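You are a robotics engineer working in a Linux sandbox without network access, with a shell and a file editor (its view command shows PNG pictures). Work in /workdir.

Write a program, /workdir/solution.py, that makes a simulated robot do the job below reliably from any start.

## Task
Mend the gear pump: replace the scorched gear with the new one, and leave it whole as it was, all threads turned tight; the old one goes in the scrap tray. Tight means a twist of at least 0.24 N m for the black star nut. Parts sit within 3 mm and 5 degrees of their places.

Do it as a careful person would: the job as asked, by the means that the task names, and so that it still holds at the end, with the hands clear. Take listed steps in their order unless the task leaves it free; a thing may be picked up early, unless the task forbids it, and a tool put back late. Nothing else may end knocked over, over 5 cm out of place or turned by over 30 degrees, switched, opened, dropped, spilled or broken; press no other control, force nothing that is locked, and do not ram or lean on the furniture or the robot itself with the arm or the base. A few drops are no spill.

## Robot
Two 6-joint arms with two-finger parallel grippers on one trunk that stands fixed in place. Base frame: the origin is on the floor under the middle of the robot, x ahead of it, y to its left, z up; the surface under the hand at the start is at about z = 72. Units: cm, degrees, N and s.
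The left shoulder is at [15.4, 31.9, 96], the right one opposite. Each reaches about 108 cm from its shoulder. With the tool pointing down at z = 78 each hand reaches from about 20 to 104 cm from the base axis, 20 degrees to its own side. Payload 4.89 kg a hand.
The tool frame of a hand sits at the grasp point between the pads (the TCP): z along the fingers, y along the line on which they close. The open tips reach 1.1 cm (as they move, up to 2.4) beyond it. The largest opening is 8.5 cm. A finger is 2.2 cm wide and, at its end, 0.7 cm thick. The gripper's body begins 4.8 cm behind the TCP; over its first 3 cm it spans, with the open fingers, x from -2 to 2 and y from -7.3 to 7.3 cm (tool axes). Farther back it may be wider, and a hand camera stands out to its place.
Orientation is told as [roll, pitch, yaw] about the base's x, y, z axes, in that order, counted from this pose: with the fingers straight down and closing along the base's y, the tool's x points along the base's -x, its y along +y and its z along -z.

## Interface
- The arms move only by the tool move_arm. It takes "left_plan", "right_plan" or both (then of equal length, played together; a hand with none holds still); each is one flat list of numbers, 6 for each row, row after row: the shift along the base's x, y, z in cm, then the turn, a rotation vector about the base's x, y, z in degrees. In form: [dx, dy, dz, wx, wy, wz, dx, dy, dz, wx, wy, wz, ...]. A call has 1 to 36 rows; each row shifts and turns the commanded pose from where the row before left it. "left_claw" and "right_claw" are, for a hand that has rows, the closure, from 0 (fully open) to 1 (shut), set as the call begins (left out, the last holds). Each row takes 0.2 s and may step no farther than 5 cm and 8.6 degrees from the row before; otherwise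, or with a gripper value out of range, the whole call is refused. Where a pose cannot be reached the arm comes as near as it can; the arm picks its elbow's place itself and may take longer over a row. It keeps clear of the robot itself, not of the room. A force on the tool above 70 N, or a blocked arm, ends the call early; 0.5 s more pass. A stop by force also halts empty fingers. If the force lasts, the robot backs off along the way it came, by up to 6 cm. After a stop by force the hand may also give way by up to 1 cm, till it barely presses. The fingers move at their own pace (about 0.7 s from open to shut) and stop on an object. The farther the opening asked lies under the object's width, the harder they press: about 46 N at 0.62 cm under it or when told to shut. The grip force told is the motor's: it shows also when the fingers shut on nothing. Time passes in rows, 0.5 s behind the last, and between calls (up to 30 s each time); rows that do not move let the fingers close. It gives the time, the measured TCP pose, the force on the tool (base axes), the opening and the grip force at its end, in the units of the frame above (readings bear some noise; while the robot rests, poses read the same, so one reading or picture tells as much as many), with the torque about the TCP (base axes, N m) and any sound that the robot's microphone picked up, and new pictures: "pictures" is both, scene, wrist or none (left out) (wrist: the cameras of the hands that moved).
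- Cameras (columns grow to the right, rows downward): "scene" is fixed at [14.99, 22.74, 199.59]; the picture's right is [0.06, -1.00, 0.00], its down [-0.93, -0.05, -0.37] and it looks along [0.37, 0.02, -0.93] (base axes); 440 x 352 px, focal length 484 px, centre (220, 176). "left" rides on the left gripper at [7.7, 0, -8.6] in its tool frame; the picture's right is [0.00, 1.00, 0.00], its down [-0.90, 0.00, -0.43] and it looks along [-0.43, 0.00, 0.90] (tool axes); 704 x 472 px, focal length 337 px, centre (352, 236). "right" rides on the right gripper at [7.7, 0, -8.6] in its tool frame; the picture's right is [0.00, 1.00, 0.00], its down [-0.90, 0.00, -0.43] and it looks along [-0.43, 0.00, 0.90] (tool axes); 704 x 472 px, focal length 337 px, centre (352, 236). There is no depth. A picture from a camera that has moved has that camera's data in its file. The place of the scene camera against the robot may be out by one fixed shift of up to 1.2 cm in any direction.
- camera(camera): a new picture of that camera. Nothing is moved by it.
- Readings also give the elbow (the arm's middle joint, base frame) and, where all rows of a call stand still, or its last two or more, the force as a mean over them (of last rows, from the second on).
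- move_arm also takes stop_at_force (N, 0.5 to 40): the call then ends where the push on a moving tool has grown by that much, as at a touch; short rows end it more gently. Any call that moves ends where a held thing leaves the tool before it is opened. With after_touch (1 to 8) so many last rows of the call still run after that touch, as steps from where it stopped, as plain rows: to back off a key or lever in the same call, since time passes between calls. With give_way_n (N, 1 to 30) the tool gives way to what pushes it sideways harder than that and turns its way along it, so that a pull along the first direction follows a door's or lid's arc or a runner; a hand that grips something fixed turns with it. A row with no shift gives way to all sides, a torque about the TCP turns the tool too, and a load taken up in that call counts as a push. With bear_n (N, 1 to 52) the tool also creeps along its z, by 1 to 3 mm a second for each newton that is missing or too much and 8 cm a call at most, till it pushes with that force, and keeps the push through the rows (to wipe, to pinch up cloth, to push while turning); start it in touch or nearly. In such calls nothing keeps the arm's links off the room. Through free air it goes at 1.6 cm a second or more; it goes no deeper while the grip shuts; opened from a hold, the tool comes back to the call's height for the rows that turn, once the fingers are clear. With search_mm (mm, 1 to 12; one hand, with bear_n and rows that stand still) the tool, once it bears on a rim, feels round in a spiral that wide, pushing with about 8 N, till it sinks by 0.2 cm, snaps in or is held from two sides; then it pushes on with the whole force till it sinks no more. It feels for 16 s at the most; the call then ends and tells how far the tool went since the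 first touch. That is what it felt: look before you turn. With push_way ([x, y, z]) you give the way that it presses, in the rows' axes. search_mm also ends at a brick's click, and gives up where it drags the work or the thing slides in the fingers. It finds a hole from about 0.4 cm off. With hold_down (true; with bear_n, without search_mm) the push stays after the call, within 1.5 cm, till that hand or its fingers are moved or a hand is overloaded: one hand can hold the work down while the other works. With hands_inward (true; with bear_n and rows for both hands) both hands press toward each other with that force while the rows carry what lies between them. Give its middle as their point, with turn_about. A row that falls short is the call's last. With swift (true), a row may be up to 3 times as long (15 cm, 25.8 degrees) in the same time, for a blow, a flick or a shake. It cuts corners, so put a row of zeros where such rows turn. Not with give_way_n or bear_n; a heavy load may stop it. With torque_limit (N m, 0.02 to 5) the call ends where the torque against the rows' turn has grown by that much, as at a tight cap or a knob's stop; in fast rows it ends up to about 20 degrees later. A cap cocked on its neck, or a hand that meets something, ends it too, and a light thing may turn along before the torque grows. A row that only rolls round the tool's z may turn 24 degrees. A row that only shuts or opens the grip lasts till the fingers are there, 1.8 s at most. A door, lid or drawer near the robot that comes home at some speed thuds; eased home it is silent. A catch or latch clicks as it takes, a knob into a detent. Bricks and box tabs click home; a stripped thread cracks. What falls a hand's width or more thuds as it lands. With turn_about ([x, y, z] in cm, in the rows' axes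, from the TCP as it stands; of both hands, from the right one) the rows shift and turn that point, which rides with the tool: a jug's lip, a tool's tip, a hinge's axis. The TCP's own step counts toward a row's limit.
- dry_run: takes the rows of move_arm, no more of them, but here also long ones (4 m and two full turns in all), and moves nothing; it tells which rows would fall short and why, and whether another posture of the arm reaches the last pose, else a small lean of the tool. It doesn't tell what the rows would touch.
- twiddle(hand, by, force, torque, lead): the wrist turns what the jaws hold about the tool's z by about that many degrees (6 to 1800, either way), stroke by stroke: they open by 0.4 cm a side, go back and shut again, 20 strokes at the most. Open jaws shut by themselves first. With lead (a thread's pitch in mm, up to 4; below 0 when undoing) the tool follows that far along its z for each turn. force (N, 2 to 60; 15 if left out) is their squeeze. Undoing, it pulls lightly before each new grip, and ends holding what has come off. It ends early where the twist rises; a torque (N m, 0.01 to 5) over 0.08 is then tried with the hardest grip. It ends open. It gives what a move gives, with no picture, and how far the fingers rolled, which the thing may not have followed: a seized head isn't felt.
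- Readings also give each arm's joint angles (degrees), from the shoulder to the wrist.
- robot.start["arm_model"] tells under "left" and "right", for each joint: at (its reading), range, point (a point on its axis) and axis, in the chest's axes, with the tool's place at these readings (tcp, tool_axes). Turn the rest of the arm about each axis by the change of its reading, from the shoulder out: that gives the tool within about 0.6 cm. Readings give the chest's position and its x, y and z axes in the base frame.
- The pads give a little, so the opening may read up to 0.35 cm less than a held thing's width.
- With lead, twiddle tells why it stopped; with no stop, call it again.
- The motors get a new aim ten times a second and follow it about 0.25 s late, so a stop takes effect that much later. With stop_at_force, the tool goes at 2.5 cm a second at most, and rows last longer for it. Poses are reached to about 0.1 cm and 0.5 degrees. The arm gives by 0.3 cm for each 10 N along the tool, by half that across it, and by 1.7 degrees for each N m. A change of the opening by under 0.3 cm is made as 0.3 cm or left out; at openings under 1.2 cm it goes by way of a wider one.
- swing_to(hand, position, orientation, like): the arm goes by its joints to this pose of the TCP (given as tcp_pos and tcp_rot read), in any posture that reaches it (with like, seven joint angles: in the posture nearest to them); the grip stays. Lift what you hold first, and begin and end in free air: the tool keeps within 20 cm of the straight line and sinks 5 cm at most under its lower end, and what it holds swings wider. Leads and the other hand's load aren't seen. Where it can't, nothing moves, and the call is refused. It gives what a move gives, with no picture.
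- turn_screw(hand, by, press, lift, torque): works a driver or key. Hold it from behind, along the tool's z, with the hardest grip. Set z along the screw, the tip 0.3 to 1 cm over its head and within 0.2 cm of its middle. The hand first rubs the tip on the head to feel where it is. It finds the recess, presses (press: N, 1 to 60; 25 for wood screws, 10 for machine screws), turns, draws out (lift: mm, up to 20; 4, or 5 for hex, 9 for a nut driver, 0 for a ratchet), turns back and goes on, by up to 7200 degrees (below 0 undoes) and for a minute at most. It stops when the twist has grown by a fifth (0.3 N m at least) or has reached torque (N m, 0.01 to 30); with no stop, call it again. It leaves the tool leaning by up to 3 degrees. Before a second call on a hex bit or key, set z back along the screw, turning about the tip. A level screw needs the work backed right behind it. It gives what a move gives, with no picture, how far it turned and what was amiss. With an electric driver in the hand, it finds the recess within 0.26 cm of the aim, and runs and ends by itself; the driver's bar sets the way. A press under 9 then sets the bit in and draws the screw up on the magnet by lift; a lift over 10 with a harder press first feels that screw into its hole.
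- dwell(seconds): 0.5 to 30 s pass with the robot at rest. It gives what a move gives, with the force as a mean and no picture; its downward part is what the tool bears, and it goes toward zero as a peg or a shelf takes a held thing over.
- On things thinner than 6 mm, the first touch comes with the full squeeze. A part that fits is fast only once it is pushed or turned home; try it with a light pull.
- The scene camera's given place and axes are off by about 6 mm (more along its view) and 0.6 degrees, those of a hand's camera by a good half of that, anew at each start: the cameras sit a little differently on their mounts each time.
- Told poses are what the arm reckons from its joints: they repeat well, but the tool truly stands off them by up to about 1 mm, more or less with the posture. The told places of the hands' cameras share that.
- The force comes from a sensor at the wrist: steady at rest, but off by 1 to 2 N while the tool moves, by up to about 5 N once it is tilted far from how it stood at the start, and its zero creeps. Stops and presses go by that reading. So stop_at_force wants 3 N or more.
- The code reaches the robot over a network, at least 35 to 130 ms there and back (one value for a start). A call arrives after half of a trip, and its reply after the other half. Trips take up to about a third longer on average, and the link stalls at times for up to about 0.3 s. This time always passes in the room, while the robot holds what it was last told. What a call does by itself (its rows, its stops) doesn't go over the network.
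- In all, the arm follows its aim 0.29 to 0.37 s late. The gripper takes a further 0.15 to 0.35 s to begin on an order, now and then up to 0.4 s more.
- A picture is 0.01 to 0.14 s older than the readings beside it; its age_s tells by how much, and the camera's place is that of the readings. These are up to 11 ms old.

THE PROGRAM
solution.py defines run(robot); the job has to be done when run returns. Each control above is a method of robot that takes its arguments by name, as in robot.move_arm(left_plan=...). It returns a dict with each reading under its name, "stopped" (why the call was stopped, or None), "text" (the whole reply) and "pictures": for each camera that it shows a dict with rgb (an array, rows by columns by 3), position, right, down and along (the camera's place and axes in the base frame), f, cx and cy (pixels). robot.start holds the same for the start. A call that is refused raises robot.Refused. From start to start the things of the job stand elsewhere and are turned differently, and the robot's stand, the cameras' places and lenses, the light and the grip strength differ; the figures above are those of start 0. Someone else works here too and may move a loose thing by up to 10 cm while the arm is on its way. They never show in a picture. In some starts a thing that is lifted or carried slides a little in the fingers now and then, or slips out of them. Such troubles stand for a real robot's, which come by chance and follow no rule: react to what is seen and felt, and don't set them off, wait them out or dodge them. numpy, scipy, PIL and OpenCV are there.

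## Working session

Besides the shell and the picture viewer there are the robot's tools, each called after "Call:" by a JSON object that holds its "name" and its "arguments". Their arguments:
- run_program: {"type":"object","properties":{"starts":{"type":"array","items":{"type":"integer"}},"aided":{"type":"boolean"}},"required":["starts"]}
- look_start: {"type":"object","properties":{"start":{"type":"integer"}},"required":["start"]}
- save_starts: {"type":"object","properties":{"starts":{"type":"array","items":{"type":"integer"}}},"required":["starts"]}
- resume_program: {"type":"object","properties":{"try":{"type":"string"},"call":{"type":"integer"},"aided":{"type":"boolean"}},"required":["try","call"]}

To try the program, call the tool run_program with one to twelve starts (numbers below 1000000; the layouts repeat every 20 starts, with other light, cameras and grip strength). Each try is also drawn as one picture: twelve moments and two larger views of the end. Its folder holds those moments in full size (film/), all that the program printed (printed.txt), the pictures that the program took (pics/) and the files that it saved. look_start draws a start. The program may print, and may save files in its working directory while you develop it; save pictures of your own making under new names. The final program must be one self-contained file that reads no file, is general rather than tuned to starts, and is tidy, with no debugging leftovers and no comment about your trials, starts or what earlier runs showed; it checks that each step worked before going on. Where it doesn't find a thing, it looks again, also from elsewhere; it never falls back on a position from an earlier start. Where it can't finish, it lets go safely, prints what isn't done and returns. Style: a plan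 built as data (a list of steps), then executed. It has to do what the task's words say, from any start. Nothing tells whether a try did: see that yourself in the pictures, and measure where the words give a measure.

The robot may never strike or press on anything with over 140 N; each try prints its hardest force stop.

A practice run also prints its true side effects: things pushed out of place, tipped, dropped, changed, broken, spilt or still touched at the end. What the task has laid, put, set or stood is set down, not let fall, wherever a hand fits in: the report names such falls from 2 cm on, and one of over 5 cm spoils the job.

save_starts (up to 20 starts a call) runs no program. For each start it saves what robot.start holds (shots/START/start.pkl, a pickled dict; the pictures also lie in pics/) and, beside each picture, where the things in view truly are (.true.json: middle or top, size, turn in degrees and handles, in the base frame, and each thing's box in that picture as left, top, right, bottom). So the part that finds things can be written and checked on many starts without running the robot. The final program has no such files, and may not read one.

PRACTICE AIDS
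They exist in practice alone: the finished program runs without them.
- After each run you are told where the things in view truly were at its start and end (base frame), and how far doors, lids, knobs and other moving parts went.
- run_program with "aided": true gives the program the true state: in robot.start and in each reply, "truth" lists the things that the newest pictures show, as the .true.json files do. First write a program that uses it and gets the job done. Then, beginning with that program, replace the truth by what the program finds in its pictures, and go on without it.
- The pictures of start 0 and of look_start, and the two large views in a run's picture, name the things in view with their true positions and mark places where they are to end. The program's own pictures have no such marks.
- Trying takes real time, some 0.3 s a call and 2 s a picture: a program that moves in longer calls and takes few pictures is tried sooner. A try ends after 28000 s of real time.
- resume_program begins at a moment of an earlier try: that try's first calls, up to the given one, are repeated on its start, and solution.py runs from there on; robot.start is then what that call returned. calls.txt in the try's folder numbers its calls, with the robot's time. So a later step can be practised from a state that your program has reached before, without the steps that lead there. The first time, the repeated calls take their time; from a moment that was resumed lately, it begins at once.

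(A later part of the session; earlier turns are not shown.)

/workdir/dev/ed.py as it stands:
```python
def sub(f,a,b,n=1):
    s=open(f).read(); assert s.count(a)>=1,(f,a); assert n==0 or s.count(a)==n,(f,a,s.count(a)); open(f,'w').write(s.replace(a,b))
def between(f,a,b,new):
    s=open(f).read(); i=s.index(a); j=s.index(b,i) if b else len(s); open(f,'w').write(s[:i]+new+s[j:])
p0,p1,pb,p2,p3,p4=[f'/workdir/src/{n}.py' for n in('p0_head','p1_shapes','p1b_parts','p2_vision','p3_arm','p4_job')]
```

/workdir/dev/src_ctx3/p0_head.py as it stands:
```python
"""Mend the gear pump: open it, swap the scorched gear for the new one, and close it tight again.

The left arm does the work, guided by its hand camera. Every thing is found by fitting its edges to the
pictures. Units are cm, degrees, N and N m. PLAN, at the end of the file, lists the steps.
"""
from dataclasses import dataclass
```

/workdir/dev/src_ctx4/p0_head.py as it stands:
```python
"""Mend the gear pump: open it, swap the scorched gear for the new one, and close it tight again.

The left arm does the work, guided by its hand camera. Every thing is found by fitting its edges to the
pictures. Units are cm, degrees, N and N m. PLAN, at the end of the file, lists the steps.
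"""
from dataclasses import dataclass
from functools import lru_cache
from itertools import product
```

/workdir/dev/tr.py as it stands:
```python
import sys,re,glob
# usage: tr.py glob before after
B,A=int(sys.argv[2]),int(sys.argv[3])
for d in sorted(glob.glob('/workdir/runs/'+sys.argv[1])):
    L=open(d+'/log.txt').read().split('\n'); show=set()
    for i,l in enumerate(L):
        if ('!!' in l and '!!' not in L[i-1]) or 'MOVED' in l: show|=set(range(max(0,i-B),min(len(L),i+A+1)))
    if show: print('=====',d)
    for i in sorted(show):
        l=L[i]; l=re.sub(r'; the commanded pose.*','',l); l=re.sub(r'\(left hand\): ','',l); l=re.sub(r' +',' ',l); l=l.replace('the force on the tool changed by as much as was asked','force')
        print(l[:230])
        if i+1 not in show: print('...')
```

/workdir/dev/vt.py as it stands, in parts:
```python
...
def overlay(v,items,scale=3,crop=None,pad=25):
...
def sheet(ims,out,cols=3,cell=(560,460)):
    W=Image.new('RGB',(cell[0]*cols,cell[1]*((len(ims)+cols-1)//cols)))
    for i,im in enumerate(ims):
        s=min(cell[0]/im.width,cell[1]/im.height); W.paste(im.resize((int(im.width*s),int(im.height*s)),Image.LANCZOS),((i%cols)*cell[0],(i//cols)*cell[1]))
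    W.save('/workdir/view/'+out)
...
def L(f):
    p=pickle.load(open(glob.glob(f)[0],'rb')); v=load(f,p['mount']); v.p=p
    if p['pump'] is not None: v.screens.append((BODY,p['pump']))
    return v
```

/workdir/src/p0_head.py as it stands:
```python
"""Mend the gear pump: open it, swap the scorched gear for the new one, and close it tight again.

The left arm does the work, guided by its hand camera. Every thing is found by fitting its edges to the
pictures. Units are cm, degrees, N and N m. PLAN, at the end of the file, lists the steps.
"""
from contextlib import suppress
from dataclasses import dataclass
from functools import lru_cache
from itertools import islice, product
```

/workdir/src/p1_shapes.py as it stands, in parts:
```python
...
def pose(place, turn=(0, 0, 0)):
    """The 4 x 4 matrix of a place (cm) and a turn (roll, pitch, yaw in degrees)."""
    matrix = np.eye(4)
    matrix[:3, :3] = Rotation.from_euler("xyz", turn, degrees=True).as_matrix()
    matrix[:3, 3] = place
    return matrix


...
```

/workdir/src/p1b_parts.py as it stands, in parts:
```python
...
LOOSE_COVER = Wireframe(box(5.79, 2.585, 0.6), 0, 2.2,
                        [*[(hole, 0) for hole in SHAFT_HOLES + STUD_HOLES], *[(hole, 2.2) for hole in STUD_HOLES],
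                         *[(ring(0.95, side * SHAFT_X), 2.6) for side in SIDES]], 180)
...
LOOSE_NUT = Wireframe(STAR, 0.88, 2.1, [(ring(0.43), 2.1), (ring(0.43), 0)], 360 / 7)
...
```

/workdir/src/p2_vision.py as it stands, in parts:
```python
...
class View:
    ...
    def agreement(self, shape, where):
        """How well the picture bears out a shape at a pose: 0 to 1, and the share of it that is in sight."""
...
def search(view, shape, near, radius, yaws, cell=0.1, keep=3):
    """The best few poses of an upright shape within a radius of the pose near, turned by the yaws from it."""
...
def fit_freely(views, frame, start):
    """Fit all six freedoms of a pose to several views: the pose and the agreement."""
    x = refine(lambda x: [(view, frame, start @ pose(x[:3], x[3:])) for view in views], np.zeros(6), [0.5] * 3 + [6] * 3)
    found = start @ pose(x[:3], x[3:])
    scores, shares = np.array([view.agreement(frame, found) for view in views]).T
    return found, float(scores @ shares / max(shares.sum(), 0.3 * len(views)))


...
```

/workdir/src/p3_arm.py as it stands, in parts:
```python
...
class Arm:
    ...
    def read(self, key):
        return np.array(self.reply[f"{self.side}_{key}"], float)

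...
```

```bash
cd /workdir && cat > dev/ev.py <<'E'
import sys,glob,re
# ev.py glob : compact event list after the first trouble/drop
for d in sorted(glob.glob('/workdir/runs/'+sys.argv[1])):
    print('==',d[-11:]); last=None;n=0
    for l in open(d+'/log.txt'):
        if re.search(r'INJ|= locate_loose|= choose_grasp -> .*plain=False|MOVED',l) or ('!!' in l and not l.startswith('  ')) :
            l=re.sub(r' +',' ',l.strip()); l=re.sub(r'; the commanded pose.*','',l).replace('np.float64','').replace('(, , ) ','')
            l=re.sub(r'LOOSE_(\w+) \[.*\) -> ',r'\1 ',l)
            if l!=last: print(' ',l[:170]); n+=1
            last=l
            if n>int(sys.argv[2]) if len(sys.argv)>2 else 0: break
E
python dev/ev.py '024_*' 26; python dev/tr.py '024_start35' 6 3 | head -40
```

```text
== 024_start33
  = locate_loose(COVER (<[48.35 51.7 71.86] [-0.4 -0.4 90.8]>, 0.78) [6.0s]
  INJ cover at [-0.5 1.7] -> [] gap 5.68
  = locate_loose(COVER (<[47.67 35.13 77.89] [147.1 36.5 131.3]>, 0.66) [6.1s]
  = choose_grasp -> G<[48.24 34.52 78.44] [ 25.8 0. -27.7]> open7.0 plain=False rest<[0. 0. 0.] [ 0. -0. 180.]> yaw-90 [4.0s]
  !! take_off Trouble('a move was stopped (stopped in row 9 (left hand): the held thing left the tool
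  = locate_loose(COVER (<[60.46 41.37 74.7 ] [-163.4 -0.1 95.7]>, 0.75) [7.4s]
  = choose_grasp -> G<[60.65 41.36 75.08] [-16.9 0.1 -84.2]> open7.0 plain=False rest<[0. 0. 2.6] [180. -0. 180.]> yaw-90 [5.4s]
  = choose_grasp -> G<[48.43 52.02 74.83] [ -0. 0. -89.8]> open7.0 plain=False rest<[0. 0. 2.6] [180. -0. 180.]> yaw-90 [15.6s]
  = choose_grasp -> G<[48.51 52.06 74.83] [ -0. -0.1 -89.8]> open7.0 plain=False rest<[0. 0. 2.6] [180. -0. 180.]> yaw-90 [14.8s]
  !! take_off Trouble('the cover is not in the hand')
  = locate_loose(COVER (<[57.29 49.98 74.45] [179.5 -0.1 93.6]>, 0.83) [7.6s]
  = choose_grasp -> G<[57.38 49.95 74.82] [ -0.1 0. -86.4]> open7.0 plain=False rest<[0. 0. 2.6] [180. -0. 180.]> yaw-90 [8.8s]
  = choose_grasp -> G<[48.54 51.02 74.55] [ 0.5 -35. 89.8]> open7.0 plain=False rest<[ 1.3 -0. 5.8] [ 0. 90. 180.]> yaw-90 [6.8s]
  = choose_grasp -> G<[48.43 51.66 82.12] [ -0. 0.1 -89.5]> open7.0 plain=False rest<[ 1.3 -0. 5.8] [ 0. 90. 180.]> yaw-90 [4.9s]
  = choose_grasp -> G<[48.47 51.69 82.11] [ 0. 0.1 -89.5]> open7.0 plain=False rest<[ 1.3 -0. 5.8] [ 0. 90. 180.]> yaw-90 [5.1s]
  = choose_grasp -> G<[48.56 51.61 82.13] [ -0. 0.1 -89.5]> open7.0 plain=False rest<[ 1.3 -0. 5.8] [ 0. 90. 180.]> yaw-90 [5.0s]
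  = choose_grasp -> G<[48.48 51.68 82.12] [ -0. 0.1 -89.3]> open7.0 plain=False rest<[ 1.3 -0. 5.8] [ 0. 90. 180.]> yaw-90 [5.2s]
  !! take_off Trouble('the cover does not come to lie on the bench')
  = choose_grasp -> G<[48.57 51.66 82.13] [ 0. 0.1 -89.5]> open7.0 plain=False rest<[ 1.3 -0. 5.8] [ 0. 90. 180.]> yaw-90 [5.5s]
  = choose_grasp -> G<[48.68 51.62 82.08] [ 0. 0.1 -89.1]> open7.0 plain=False rest<[ 1.3 -0. 5.8] [ 0. 90. 180.]> yaw-90 [5.4s]
  = choose_grasp -> G<[48.58 51.64 82.11] [ 0.1 0.1 -89.1]> open7.0 plain=False rest<[ 1.3 -0. 5.8] [ 0. 90. 180.]> yaw-90 [5.2s]
  = choose_grasp -> G<[48.51 51.54 82.11] [ 0. 0.1 -89.2]> open7.0 plain=False rest<[ 1.3 -0. 5.8] [ 0. 90. 180.]> yaw-90 [5.3s]
  = choose_grasp -> G<[48.53 51.57 82.14] [ 0.1 0.1 -89.2]> open7.0 plain=False rest<[ 1.3 -0. 5.8] [ 0. 90. 180.]> yaw-90 [4.6s]
  = choose_grasp -> G<[48.49 51.58 82.16] [ 0.1 0.1 -89.4]> open7.0 plain=False rest<[ 1.3 -0. 5.8] [ 0. 90. 180.]> yaw-90 [4.6s]
  !! take_off Trouble('the cover does not come to lie on the bench')
  = choose_grasp -> G<[48.46 51.58 82.12] [ -0. 0.1 -89.5]> open7.0 plain=False rest<[ 1.3 -0. 5.8] [ 0. 90. 180.]> yaw-90 [4.5s]
  = choose_grasp -> G<[48.42 51.55 82.13] [ 0. 0.1 -89.7]> open7.0 plain=False rest<[ 1.3 -0. 5.8] [ 0. 90. 180.]> yaw-90 [4.6s]
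== 024_start34
  INJ cover at [-0.6 6.7] -> [([-0.5, 8.6, 5.9], -75.0, 65)] gap 5.67
  = locate_loose(COVER (<[39.31 22.51 77.09] [ -0.2 -64.8 -75.2]>, 0.69) [5.7s]
  = choose_grasp -> G<[38.95 23.95 79. ] [ 0. -20. -75.3]> open7.0 plain=False rest<[0. 0. 0.] [ 0. -0. 0.]> yaw-90 [4.7s]
  INJ cover at [-0.3 3.7] -> [([-1.6, 4.3, 9.6], -160.0, 19)] gap 5.67
  = locate_loose(COVER (<[38.31 19.16 80.07] [ 11.8 13.2 -160. ]>, 0.79) [6.7s]
  = choose_grasp -> G<[37.6 19.46 82.55] [ 12.2 13.3 -160. ]> open7.0 plain=False rest<[0. 0. 0.] [ 0. -0. 0.]> yaw-90 [5.3s]
  INJ cover at [-0.8 9.9] -> [([-2.5, 12.9, 1.4], -152.0, 0)] gap 5.67
  = locate_loose(COVER (<[36.98 27.92 71.84] [ 1. -0. 28.2]>, 0.82) [6.7s]
  = choose_grasp -> G<[39.66 29.31 74.51] [ 0. -0. 28.1]> open7.0 plain=False rest<[0. 0. 0.] [ 0. -0. 0.]> yaw-90 [2.8s]
  !! take_off Trouble('the cover does not come away')
  = choose_grasp -> G<[39.74 29.08 74.51] [ 0. -0. 26.7]> open7.0 plain=False rest<[0. 0. 0.] [ 0. -0. 0.]> yaw-90 [3.1s]
  INJ cover at [-0.2 2.4] -> [([-10.1, 3.6, 1.8], 156.0, 4)] gap 5.67
  = locate_loose(COVER (<[29.46 18.54 72.3 ] [ 2.3 -3.8 -23.5]>, 0.82) [7.2s]
  = choose_grasp -> G<[29.28 18.53 74.91] [ 2.1 -3.6 -23.5]> open7.0 plain=False rest<[0. 0. 0.] [ 0. -0. 0.]> yaw-90 [3.6s]
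  INJ wear plate at [ -2.5 -11.4] -> [([-0.5, -12.3, 1.0], -93.0, 4)] gap 6.29
  = locate_loose(PLATE (<[38.96 2.6 73.16] [-179.9 4.7 -93.2]>, 0.86) [6.8s]
  = choose_grasp -> G<[39.05 3.99 74.56] [ 0. -4.4 86.7]> open7.6 plain=False rest<[0. 0. 0.] [ 0. -0. 180.]> yaw-90 [4.1s]
  INJ wear plate at [-0.9 -4.2] -> [([-8.0, -5.1, 1.2], 126.0, 15)] gap 6.29
  = locate_loose(PLATE (<[31.4 9.81 73.38] [-165.7 0.1 -53.6]>, 0.84) [7.5s]
  = choose_grasp -> G<[31.06 9.57 74.93] [ 14.9 -0. -53.6]> open7.6 plain=False rest<[0. 0. 0.] [ 0. -0. 0.]> yaw-90
  INJ wear plate at [-0.8 -3.6] -> [([-6.2, -4.8, 1.3], 96.0, 16)] gap 6.29
  = locate_loose(PLATE (<[33.45 10.15 72.6 ] [ 15.8 0. -84.4]>, 0.86) [6.8s]
  = choose_grasp -> G<[33.24 5.62 74.95] [ 16.3 0.1 -84.4]> open7.6 plain=False rest<[0. 0. 0.] [ 0. -0. 0.]> yaw-90
  !! take_off Trouble('a move was stopped (stopped in row 5 (left hand): the held thing left the tool
  = locate_loose(PLATE (<[35.87 5.16 73.44] [162.7 -0. 127.9]>, 0.87) [6.8s]
  = choose_grasp -> G<[36.4 3.66 75.06] [ 18.2 0.2 -52. ]> open7.6 plain=False rest<[0. 0. 0.] [ 0. -0. 180.]> yaw-90
  INJ wear plate at [-0.6 -2.9] -> [([-7.1, -3.5, 1.2], 94.0, 14)] gap 6.29
== 024_start35
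  !! take_off Trouble('a move was stopped (stopped in row 7 (left hand): the held thing left the tool
  = locate_loose(NUT (<[68.4 8.92 74.09] [179.4 -0.4 136.9]>, 0.71) [4.2s]
  !! take_off Trouble('the fingers cannot get at the second nut')
  = choose_grasp -> G<[68.29 7.33 74.75] [ 0. -35. 83.8]> open5.05 plain=False rest<[0. 0. 2.1] [180. -0. 90.]> yaw38
  = choose_grasp -> G<[72.72 11.56 74.79] [ -0. -35. 68.1]> open5.05 plain=False rest<[0. 0. 2.1] [180. -0. 90.]> yaw67
  !! take_off Trouble('the fingers cannot get at the second nut')
== 024_start36
  INJ cover at [-1.4 7.7] -> [([-2.0, 13.3, 2.7], -153.0, 90)] gap 5.7
  = locate_loose(COVER (<[38.03 42.13 74.5 ] [-89.6 0.3 27.1]>, 0.51) [6.2s]
  = choose_grasp -> G<[41.65 45.43 75.83] [-0.3 54. 26.6]> open4.4 plain=False rest<[0. 1.3 5.8] [ 0. -90. 90.]> yaw90 [3.7s]
  = locate_loose(COVER (<[36.93 29.64 76.5 ] [81.2 -0.8 90.2]>, 0.35) [7.4s]
  !! take_off Trouble('the cover is not to be seen')
  = locate_loose(COVER (<[19.24 24.91 77.14] [105.4 2.5 91.1]>, 0.43) [7.4s]
  !! take_off Trouble('the cover is not to be seen')
  = locate_loose(COVER (<[19.38 26.58 77.43] [-105. -1.1 -89.4]>, 0.40) [7.2s]
  !! take_off Trouble('the cover is not to be seen')
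  = locate_loose(COVER (<[21.93 23.28 88.12] [119.4 -2.4 88.9]>, 0.41) [7.6s]
  !! take_off Trouble('the cover is not to be seen')
  = locate_loose(COVER (<[17.95 29.29 77.41] [ 69.2 0.3 -90.3]>, 0.49) [6.8s]
  !! take_off Trouble('a pose is out of reach')
===== /workdir/runs/024_start35
 #148 t265 p[59.52 19.66 86.98] r[0.2 0.2 0. ] F[ 0.1 -1.1 -1. ] Tz0.0 g3.26/37.9 HELD [ 0.09 0.03 -2.38] yaw -161.0 tilt 0
 > lift()
 #149 t266 stop_a=20 p[59.54 19.65 87.53] r[ 0.2 0.1 -0.4] F[ 0.1 -0.6 -0.4] Tz-0.01 g3.26/37.6 HELD [ 0.06 0.04 -2.43] yaw -161.0 tilt 0
 > set_down( <[73.49 13.02 71.98] [ 0. -0. 0.]>)
 #150 t267 p[73.51 12.98 86.88] r[ 0.2 0.2 -0.4] F[-0.1 -0.6 -0.8] Tz-0.01 g3.26/37.9 HELD [ 0.1 0.01 -2.38] yaw -161.0 tilt 0
 #151 t269 stop_a=12 p[73.53 13.03 83.96] r[ 0.2 0.2 -0.4] F[-0.2 -0.8 -0.2] Tz0.0 g0.0/27.6 HELD [ -5.07 -3.4 -10.67] yaw -85.0 tilt 175 heard: thud stopped in row 7 the held thing left the tool
 !! set_down Trouble('a move was stopped (stopped in row 7 the held thing left the tool
 !! take_off Trouble('a move was stopped (stopped in row 7 the held thing left the tool
 > recover()
 #152 t270 p[73.52 13.04 83.97] r[ 0.2 0.2 -0.4] F[-0.1 -0.5 -0.1] Tz0.01 g0.0/27.6 HELD [ -4.95 -4.21 -10.97] yaw -134.0 tilt 180
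...
 = fit_freely((, , ) LOOSE_NUT <[68.52 8.94 71.02] [ -2.5 -0.7 136.7]>) -> (<[68.48 8.93 70.99] [ -1.5 -1.5 136.6]>, 0.61) 
 = look_round -> True 
 > keep_spot( second nut)
 > pick( second nut)
 > choose_grasp( second nut)
 SNAP s02 other_grasps:second nut lastpic v027
 !! choose_grasp Trouble('the fingers cannot get at the second nut')
 !! pick Trouble('the fingers cannot get at the second nut')
 !! take_off Trouble('the fingers cannot get at the second nut')
 > recover()
...
 = fit_freely((, , ) LOOSE_NUT <[68.49 8.97 71.06] [ -2.2 -1.2 136.7]>) -> (<[68.47 8.95 71.06] [ -1.4 -1.3 136.6]>, 0.63) 
 = look_round -> True 
 > keep_spot( second nut)
 > pick( second nut)
 > choose_grasp( second nut)
 SNAP s03 other_grasps:second nut lastpic v030
 !! choose_grasp Trouble('the fingers cannot get at the second nut')
 !! pick Trouble('the fingers cannot get at the second nut')
 !! take_off Trouble('the fingers cannot get at the second nut')
 > recover()
...
 = fit_freely((, , ) LOOSE_NUT <[68.53 8.97 71.03] [ -2.7 -0.8 136.8]>) -> (<[68.5 8.95 71.04] [ -1.7 -0.9 136.7]>, 0.62) 
 = look_round -> True 
 > keep_spot( second nut)
 > pick( second nut)
 > choose_grasp( second nut)
 SNAP s04 other_grasps:second nut lastpic v033
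```

```bash
cd /workdir
show(){ grep -v "HOLDER\|TRAY\|spot_by\|SNAP" | sed -e 's/; the commanded pose.*//' -e 's/  */ /g' | cut -c1-200; }
awk '/INJ/{f=1} f' runs/024_start33/log.txt | awk '/= choose_grasp/{n++} n==1' | show | head -14; echo ....; awk '/INJ/{f=1} f' runs/024_start33/log.txt | awk '/= choose_grasp/{n++} n==4' | show | head -16; echo ....;  awk '/INJ/{f=1} f' runs/024_start34/log.txt | awk '/= choose_grasp -> .*False/{n++} n==3' | show | head -9; echo ...; awk '/INJ/{f=1} f' runs/024_start34/log.txt | awk '/= choose_grasp -> .*False/{n++} n==8' | show | head -14; echo ...;  awk '/INJ/{f=1} f' runs/024_start36/log.txt | awk '/= choose_grasp/{n++} n==1' | show | head -44
```

```text
 = choose_grasp -> G<[48.24 34.52 78.44] [ 25.8 0. -27.7]> open7.0 plain=False rest<[0. 0. 0.] [ 0. -0. 180.]> yaw-90 [4.0s]
 #273 t516 left_c=0.18 p[47.27 32.57 86.28] r[ 25.7 0. -27.8] F[0.6 0.4 0.4] Tz0.04 g7.0/0.0 
 #274 t518 stop_a=12 left_c=0.18 p[47.18 32.55 82.94] r[ 25.7 0. -27.8] F[-0.3 1.2 -0.5] Tz-0.03 g7.0/0.0 
 #275 t521 stop_a=6 p[48.31 34.5 78.45] r[ 25.7 0. -27.8] F[-0.3 1.2 -0.6] Tz-0.02 g7.0/0.0 
 #276 t524 left_c=1.00 p[48.28 34.52 78.45] r[ 25.7 0.1 -27.8] F[-0.6 1.7 2.2] Tz-0.04 g5.2/39.4 
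 > lift()
 #277 t525 stop_a=20 p[48.26 34.56 80.39] r[ 25.7 0. -27.8] F[-0.5 0.8 -4.2] Tz-0.05 g5.2/39.2 
 > set_down( <[48.47 52. 71.88] [ 0. -0. 90.2]>)
 #278 t527 p[48.27 34.52 89.79] r[ 25.7 0. -27.8] F[ 0.4 0.5 -3.9] Tz0.0 g5.2/38.6 
 #279 t529 p[48.31 34.53 89.8 ] r[ 0. 0. -27.9] F[ 0.4 0.6 -3.4] Tz0.01 g5.2/38.7 
 #280 t532 p[48.52 50.39 89.83] r[ 0.1 0.1 -87.4] F[-0.3 0.1 -0.5] Tz0.02 g0.0/19.6 heard: thud stopped in row 9 (left hand): the held thing left the tool
 !! set_down Trouble('a move was stopped (stopped in row 9 (left hand): the held thing left the tool
 !! take_off Trouble('a move was stopped (stopped in row 9 (left hand): the held thing left the tool
 > recover()
....
 = choose_grasp -> G<[48.51 52.06 74.83] [ -0. -0.1 -89.8]> open7.0 plain=False rest<[0. 0. 2.6] [180. -0. 180.]> yaw-90 [14.8s]
 #1307 t820 stop_a=12 left_c=0.18 p[48.46 52. 79.8 ] r[ -0.1 -0.1 -89.8] F[0.2 0.2 0. ] Tz0.03 g7.04/0.0 
 #1308 t824 stop_a=6 p[48.48 51.95 74.88] r[ -0.1 -0.1 -89.8] F[ 0. 0.7 -0.3] Tz0.02 g7.04/0.0 
 #1309 t826 left_c=1.00 p[48.48 51.95 74.88] r[ -0.1 -0.1 -89.8] F[-0.4 0.4 -0.1] Tz0.03 g0.0/25.6 
 !! pick Trouble('the cover is not in the hand')
 !! take_off Trouble('the cover is not in the hand')
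 > recover()
 #1310 t827 p[48.47 51.95 74.87] r[ -0.1 -0.1 -89.8] F[-0.5 0.4 -0.1] Tz0.02 g0.0/24.7 
 #1311 t829 left_c=0.18 p[48.47 51.95 74.87] r[ -0.1 -0.1 -89.8] F[-0.4 0.5 -0.3] Tz0.02 g7.0/0.0 
 #1312 t831 p[48.48 51.96 78.85] r[ -0.1 -0.1 -89.8] F[ 0.1 0.3 -1.1] Tz0.0 g7.0/0.1 
 #1313 t833 p[48.47 51.95 95.88] r[ -0.1 -0.1 -89.8] F[-0.9 1. -0.8] Tz-0.01 g7.0/0.1 
 > take_off( cover)
 > find( cover)
 > look_round( cover <[48.51 52.06 74.43] [-180. 0.1 90.2]>)
 #1314 t836 left_c=0.00 p[48.51 51.98 88.35] r[ 0. 0.2 -0.1] F[0.4 1. 0.2] Tz0.03 g8.53/0.1 
 #1315 t838 left_c=0.00 p[48.5 51.98 88.35] r[ 0. 0.2 -0.1] F[0.3 1.3 0.3] Tz0.02 g8.53/0.1 
....
 = choose_grasp -> G<[39.66 29.31 74.51] [ 0. -0. 28.1]> open7.0 plain=False rest<[0. 0. 0.] [ 0. -0. 0.]> yaw-90 [2.8s]
 #397 t764 p[36.96 27.6 85.71] r[ 0.1 0.2 27.8] F[ 0. 0.5 -0.3] Tz-0.02 g7.45/0.0 
 #398 t765 left_c=0.18 p[39.64 29.02 85.73] r[ 0.1 0.2 27.8] F[ 0.3 1. -0.6] Tz0.0 g7.05/0.0 
 #399 t768 stop_a=12 left_c=0.18 p[39.59 29.01 79.47] r[ 0.1 0.2 27.8] F[ 0.3 0.2 -0.1] Tz0.01 g7.05/0.0 
 #400 t772 stop_a=6 p[39.59 29.01 74.53] r[ 0.1 0.2 27.8] F[0. 0.1 0. ] Tz0.0 g7.05/0.1 
 #401 t774 left_c=1.00 p[39.58 29.02 74.53] r[ 0.1 0.1 27.8] F[ 0.1 -0.3 -0.6] Tz0.0 g5.21/40.0 HELD [-2.9 0.03 -1.24] yaw -153.0 tilt 0
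 > lift()
 #402 t776 stop_a=20 p[39.6 29.04 76.54] r[ 0.1 0. 27.8] F[ 0.1 1.1 -0.6] Tz-0.01 g4.16/0.9 HELD [-2.78 0.29 -3.24] yaw -153.0 tilt 0 stopped in row 5 (left hand): the held thing left the tool
 !! lift Trouble('the cover does not come away')
...
 = choose_grasp -> G<[33.24 5.62 74.95] [ 16.3 0.1 -84.4]> open7.6 plain=False rest<[0. 0. 0.] [ 0. -0. 0.]> yaw-90 
 #739 t1416 left_c=0.11 p[31.9 5.3 85.87] r[ 16.2 0.5 -85.2] F[-0.3 0.9 -1.3] Tz-0.08 g7.59/0.1 
 #740 t1420 stop_a=12 left_c=0.11 p[31.88 5.31 79.75] r[ 16.2 0.5 -85.2] F[ 0.6 0.6 -0.9] Tz-0.06 g7.59/0.1 
 #741 t1423 stop_a=6 p[33.29 5.42 74.95] r[ 16.2 0.5 -85.2] F[ 0.5 0.5 -0.9] Tz-0.05 g7.59/0.0 
 #742 t1425 left_c=1.00 p[33.3 5.43 74.97] r[ 16.4 0.3 -85. ] F[-2.6 0.8 -0.9] Tz0.02 g5.81/40.6 HELD [-4.73 -0.01 -1.87] yaw 95.0 tilt 16
 > lift()
 #743 t1427 stop_a=20 p[33.33 5.44 76.91] r[ 16.3 -0.1 -85.1] F[-0.3 0.5 -6.6] Tz-0.05 g5.81/40.4 HELD [-4.73 -0.04 -2.18] yaw 94.0 tilt 16
 > set_down( <[35.51 -3.02 71.91] [ 0. -0. -89.9]>)
 #744 t1429 p[33.29 5.4 86.31] r[ 16.4 0.3 -85.1] F[ 0.9 0.4 -1.4] Tz-0.07 g4.59/2.1 HELD [ 0.4 -1.09 -13.24] yaw 129.0 tilt 11 stopped in row 5 (left hand): the held thing left the tool
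 !! set_down Trouble('a move was stopped (stopped in row 5 (left hand): the held thing left the tool
 !! take_off Trouble('a move was stopped (stopped in row 5 (left hand): the held thing left the tool
 > recover()
 #745 t1430 p[33.29 5.41 86.29] r[ 16.4 0.3 -85.1] F[ 0.7 0.6 -1.3] Tz-0.07 g0.0/30.0 HELD [ 0.41 -1.09 -13.22] yaw 128.0 tilt 18
 #746 t1432 left_c=0.11 p[33.29 5.41 86.29] r[ 16.4 0.3 -85.1] F[ 0.6 0.6 -1.4] Tz-0.08 g7.64/0.0 
...
 = choose_grasp -> G<[41.65 45.43 75.83] [-0.3 54. 26.6]> open4.4 plain=False rest<[0. 1.3 5.8] [ 0. -90. 90.]> yaw90 [3.7s]
 #250 t416 p[37.43 43.08 89.61] r[ -0.2 0.1 -90. ] F[ 0.2 0.3 -0.3] Tz-0.02 g8.51/0.1 
 #251 t420 p[45.11 47.24 86.04] r[-0.1 0. 26.4] F[ 0.2 0.4 -0.2] Tz0.0 g8.51/0.1 
 #252 t425 p[45.15 47.22 86.05] r[-0.9 53.9 25.8] F[ 0.8 2. -0.6] Tz0.13 g8.51/0.0 
 #253 t427 left_c=0.48 p[45.14 47.22 86.06] r[-0.9 53.9 25.8] F[ 0.1 1.7 -0.4] Tz0.14 g4.4/0.0 
 #254 t431 stop_a=12 left_c=0.48 p[45.14 47.24 78.83] r[-0.9 53.9 25.8] F[-0.4 1.7 -0.1] Tz0.2 g4.4/0.0 
 #255 t434 stop_a=6 p[41.49 45.42 75.9 ] r[-0.9 53.9 25.8] F[0. 2.5 0.2] Tz0.24 g4.4/0.0 
 #256 t436 left_c=1.00 p[41.5 45.42 75.9 ] r[-0.9 53.9 25.9] F[0.7 1.6 0.4] Tz0.21 g2.59/39.7 HELD [-1.64 0.04 -4.46] yaw -153.0 tilt 90
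 > lift()
 #257 t438 stop_a=20 p[41.45 45.42 77.87] r[-0.9 53.8 25.8] F[ 0. 1.6 -3.9] Tz0.14 g2.59/39.5 HELD [-1.65 0.01 -4.4 ] yaw -153.0 tilt 90
 > set_down( <[36.76 51.97 77.75] [ 0. -90. -0.]>)
 #258 t440 p[41.44 45.41 94.41] r[-0.9 53.9 25.8] F[ 0.2 1.7 -3.6] Tz0.15 g2.59/39.9 HELD [-1.6 0.02 -4.42] yaw -153.0 tilt 90
 #259 t443 p[41.42 45.38 94.44] r[ 0.2 0.1 26.5] F[ 0.9 0.7 -3.2] Tz-0.01 g2.59/39.6 HELD [-1.57 0.01 -4.44] yaw -152.0 tilt 90
 #260 t446 p[35.25 50.76 94.44] r[-0.1 -0.1 89.8] F[ 1. -0.4 -3.6] Tz-0.01 g2.59/39.3 HELD [-1.67 -0.05 -4.44] yaw -89.0 tilt 91
 #261 t449 p[35.29 50.71 94.47] r[ 0.1 -35.6 89.6] F[ 3.9 1.2 -4.3] Tz0.28 g2.59/39.9 HELD [-1.61 -0.01 -4.47] yaw -15.0 tilt 91
 #262 t450 p[35.27 50.72 94.47] r[ 0.1 -35.6 89.6] F[ 3.4 0.8 -4. ] Tz0.25 g2.59/39.5 HELD [-1.62 -0.03 -4.46] yaw -17.0 tilt 91
 #263 t454 stop_a=12 p[35.27 50.71 85.42] r[ 0.1 -35.6 89.6] F[ 2.8 0.3 -3.2] Tz0.2 g2.59/39.6 HELD [-1.64 -0.03 -4.51] yaw -17.0 tilt 91
 > see_grip()
 PIC v038 #264
 = locate_in_hand( LOOSE_COVER <[-1.75 -1.3 -4.52] [-90. -54.3 0. ]>) -> (<[-1.52 -1.34 -4.57] [-91.5 -54.8 1.2]>, 0.60) [7.6s]
 = see_grip -> True [7.6s]
 #265 t463 stop_a=12 p[35.28 50.51 85.43] r[ 0.8 -35.1 89.8] F[ 3. 1.2 -4. ] Tz0.21 g2.59/39.8 HELD [-1.69 -0.08 -4.47] yaw -69.0 tilt 90
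 #266 t464 stop_a=5 p[35.36 50.52 83.16] r[ 0.9 -35.1 89.8] F[ 2.3 0.8 -3.3] Tz0.17 g2.59/39.3 HELD [-1.66 -0.01 -4.41] yaw -73.0 tilt 90
 #267 t466 stop_a=4 p[35.32 50.59 82.43] r[ 0.9 -35.1 89.8] F[ 3.5 1.3 -4.5] Tz0.26 g2.59/40.1 HELD [-1.67 -0.05 -4.48] yaw -75.0 tilt 90 stopped in row 8 (left hand): the force on the tool changed by
 > release()
 #268 t468 left_c=0.48 p[35.31 50.59 82.44] r[ 0.9 -35.1 89.8] F[ 3.2 0.8 -0.6] Tz0.25 g4.4/0.0 
 #269 t470 p[35.4 47.1 87.34] r[ 0.9 -35.1 89.8] F[ 3. 1.3 -1.2] Tz0.19 g4.4/0.1 
 > find( cover)
 > look_round( cover <[36.76 51.97 77.75] [ 0. -90. -0.]>)
 #270 t472 p[35.42 47.08 87.4 ] r[-0.2 0.2 89.9] F[ 0.4 0.1 -0.1] Tz-0.01 g4.4/0.0 
 #271 t475 p[35.5 51.88 92.8 ] r[-0.2 0. -0.4] F[0.8 0.5 0. ] Tz-0.02 g4.4/0.1 
 #272 t476 p[35.51 51.88 92.8 ] r[-0.2 0. -0.3] F[0.8 0. 0. ] Tz-0.02 g4.4/0.0 
 #273 t478 left_c=0.00 p[35.51 51.88 92.8 ] r[-0.2 0. -0.3] F[0.9 0.5 0. ] Tz-0.02 g8.51/0.0 
 #274 t479 left_c=0.00 p[35.51 51.88 92.8 ] r[-0.2 0. -0.3] F[1.1 0.5 0.1] Tz-0.02 g8.51/0.1 
 PIC v039 #275
 #276 t482 left_c=0.00 p[35.51 51.88 92.81] r[-0.1 0.1 79.6] F[ 0.3 0.4 -0.6] Tz-0.03 g8.51/0.1 
 #277 t483 left_c=0.00 p[35.51 51.88 92.81] r[-0.1 0.1 79.6] F[ 0.4 0.7 -0.6] Tz-0.03 g8.51/0.1 
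 PIC v040 #278
 #279 t489 left_c=0.00 p[35.54 51.87 92.79] r[ 0. -0.2 -90.5] F[ 0.6 -0.2 0.3] Tz0.0 g8.51/0.0 
 #280 t490 left_c=0.00 p[35.54 51.87 92.79] r[ 0. -0.2 -90.4] F[ 0.3 0.1 -0.3] Tz-0.01 g8.51/0.0 
 PIC v041 #281
 = fit_freely((, , ) LOOSE_COVER <[36.76 51.97 77.75] [ 0. -90. -0.]>) -> (<[36.64 51.7 77.69] [ 177.9 -89.8 -177.5]>, 0.50) 
 = fit_freely((, , ) LOOSE_COVER <[36.64 51.7 77.69] [ 177.9 -89.8 -177.5]>) -> (<[36.64 51.7 77.69] [ 179.8 -89.8 -179.5]>, 0.50) 
 = fit_freely((, , ) LOOSE_COVER <[34.44 51.69 77.68] [ -2.1 -89.8 -177.5]>) -> (<[34.44 51.69 77.68] [ 2. -89.8 178.3]>, 0.51) 
```

```bash
cd /workdir && cat > dev/t21.py <<'E'
exec(open('/workdir/dev/vt.py').read())
V=[L(f'/workdir/runs/024_start36/v0{k}.pkl') for k in (39,40,41)]
w=pose((36.64,51.7,77.69),(177.9,-89.8,-177.5)); f,s=fit_freely(V,LOOSE_COVER,w)
print(s,[np.round(v.agreement(LOOSE_COVER,f),2) for v in V])
W=[L(f'/workdir/runs/024_start35/v0{k}.pkl') for k in (25,26,27)]
g,s=fit_freely(W,LOOSE_NUT,pose((68.4,8.92,74.09),(179.4,-.4,136.9))); print(s,g[:3,3],[np.round(v.agreement(LOOSE_NUT,g),2) for v in W])
sheet([overlay(v,[(LOOSE_COVER,f)],3,pad=60) for v in V]+[overlay(v,[(LOOSE_NUT,g)],5,pad=60) for v in W],'o.png',3,(450,380))
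E
python dev/t21.py; grep -n "fit_freely" runs/024_start35/log.txt | head -3 | cut -c1-200
```

```text
0.49936212164321825 [array([0.58, 0.57]), array([0.28, 0.32]), array([0.58, 0.33])]
0.7009001796792628 [68.46   8.821 73.994] [array([0.8 , 0.62]), array([0.64, 0.61]), array([0.66, 0.63])]
377:    = fit_freely((, , ) LOOSE_NUT <[68.4   8.92 74.09] [179.4  -0.4 136.9]>) -> (<[68.46  8.82 73.99] [177.5  -0.7 136.7]>, 0.70) 
378:    = fit_freely((, , ) LOOSE_NUT <[68.46  8.82 73.99] [177.5  -0.7 136.7]>) -> (<[68.46  8.82 73.99] [177.4  -0.7 136.7]>, 0.70) 
379:    = fit_freely((, , ) LOOSE_NUT <[68.52  8.94 71.02] [ -2.5  -0.7 136.7]>) -> (<[68.48  8.93 70.99] [ -1.5  -1.5 136.6]>, 0.61) 
```

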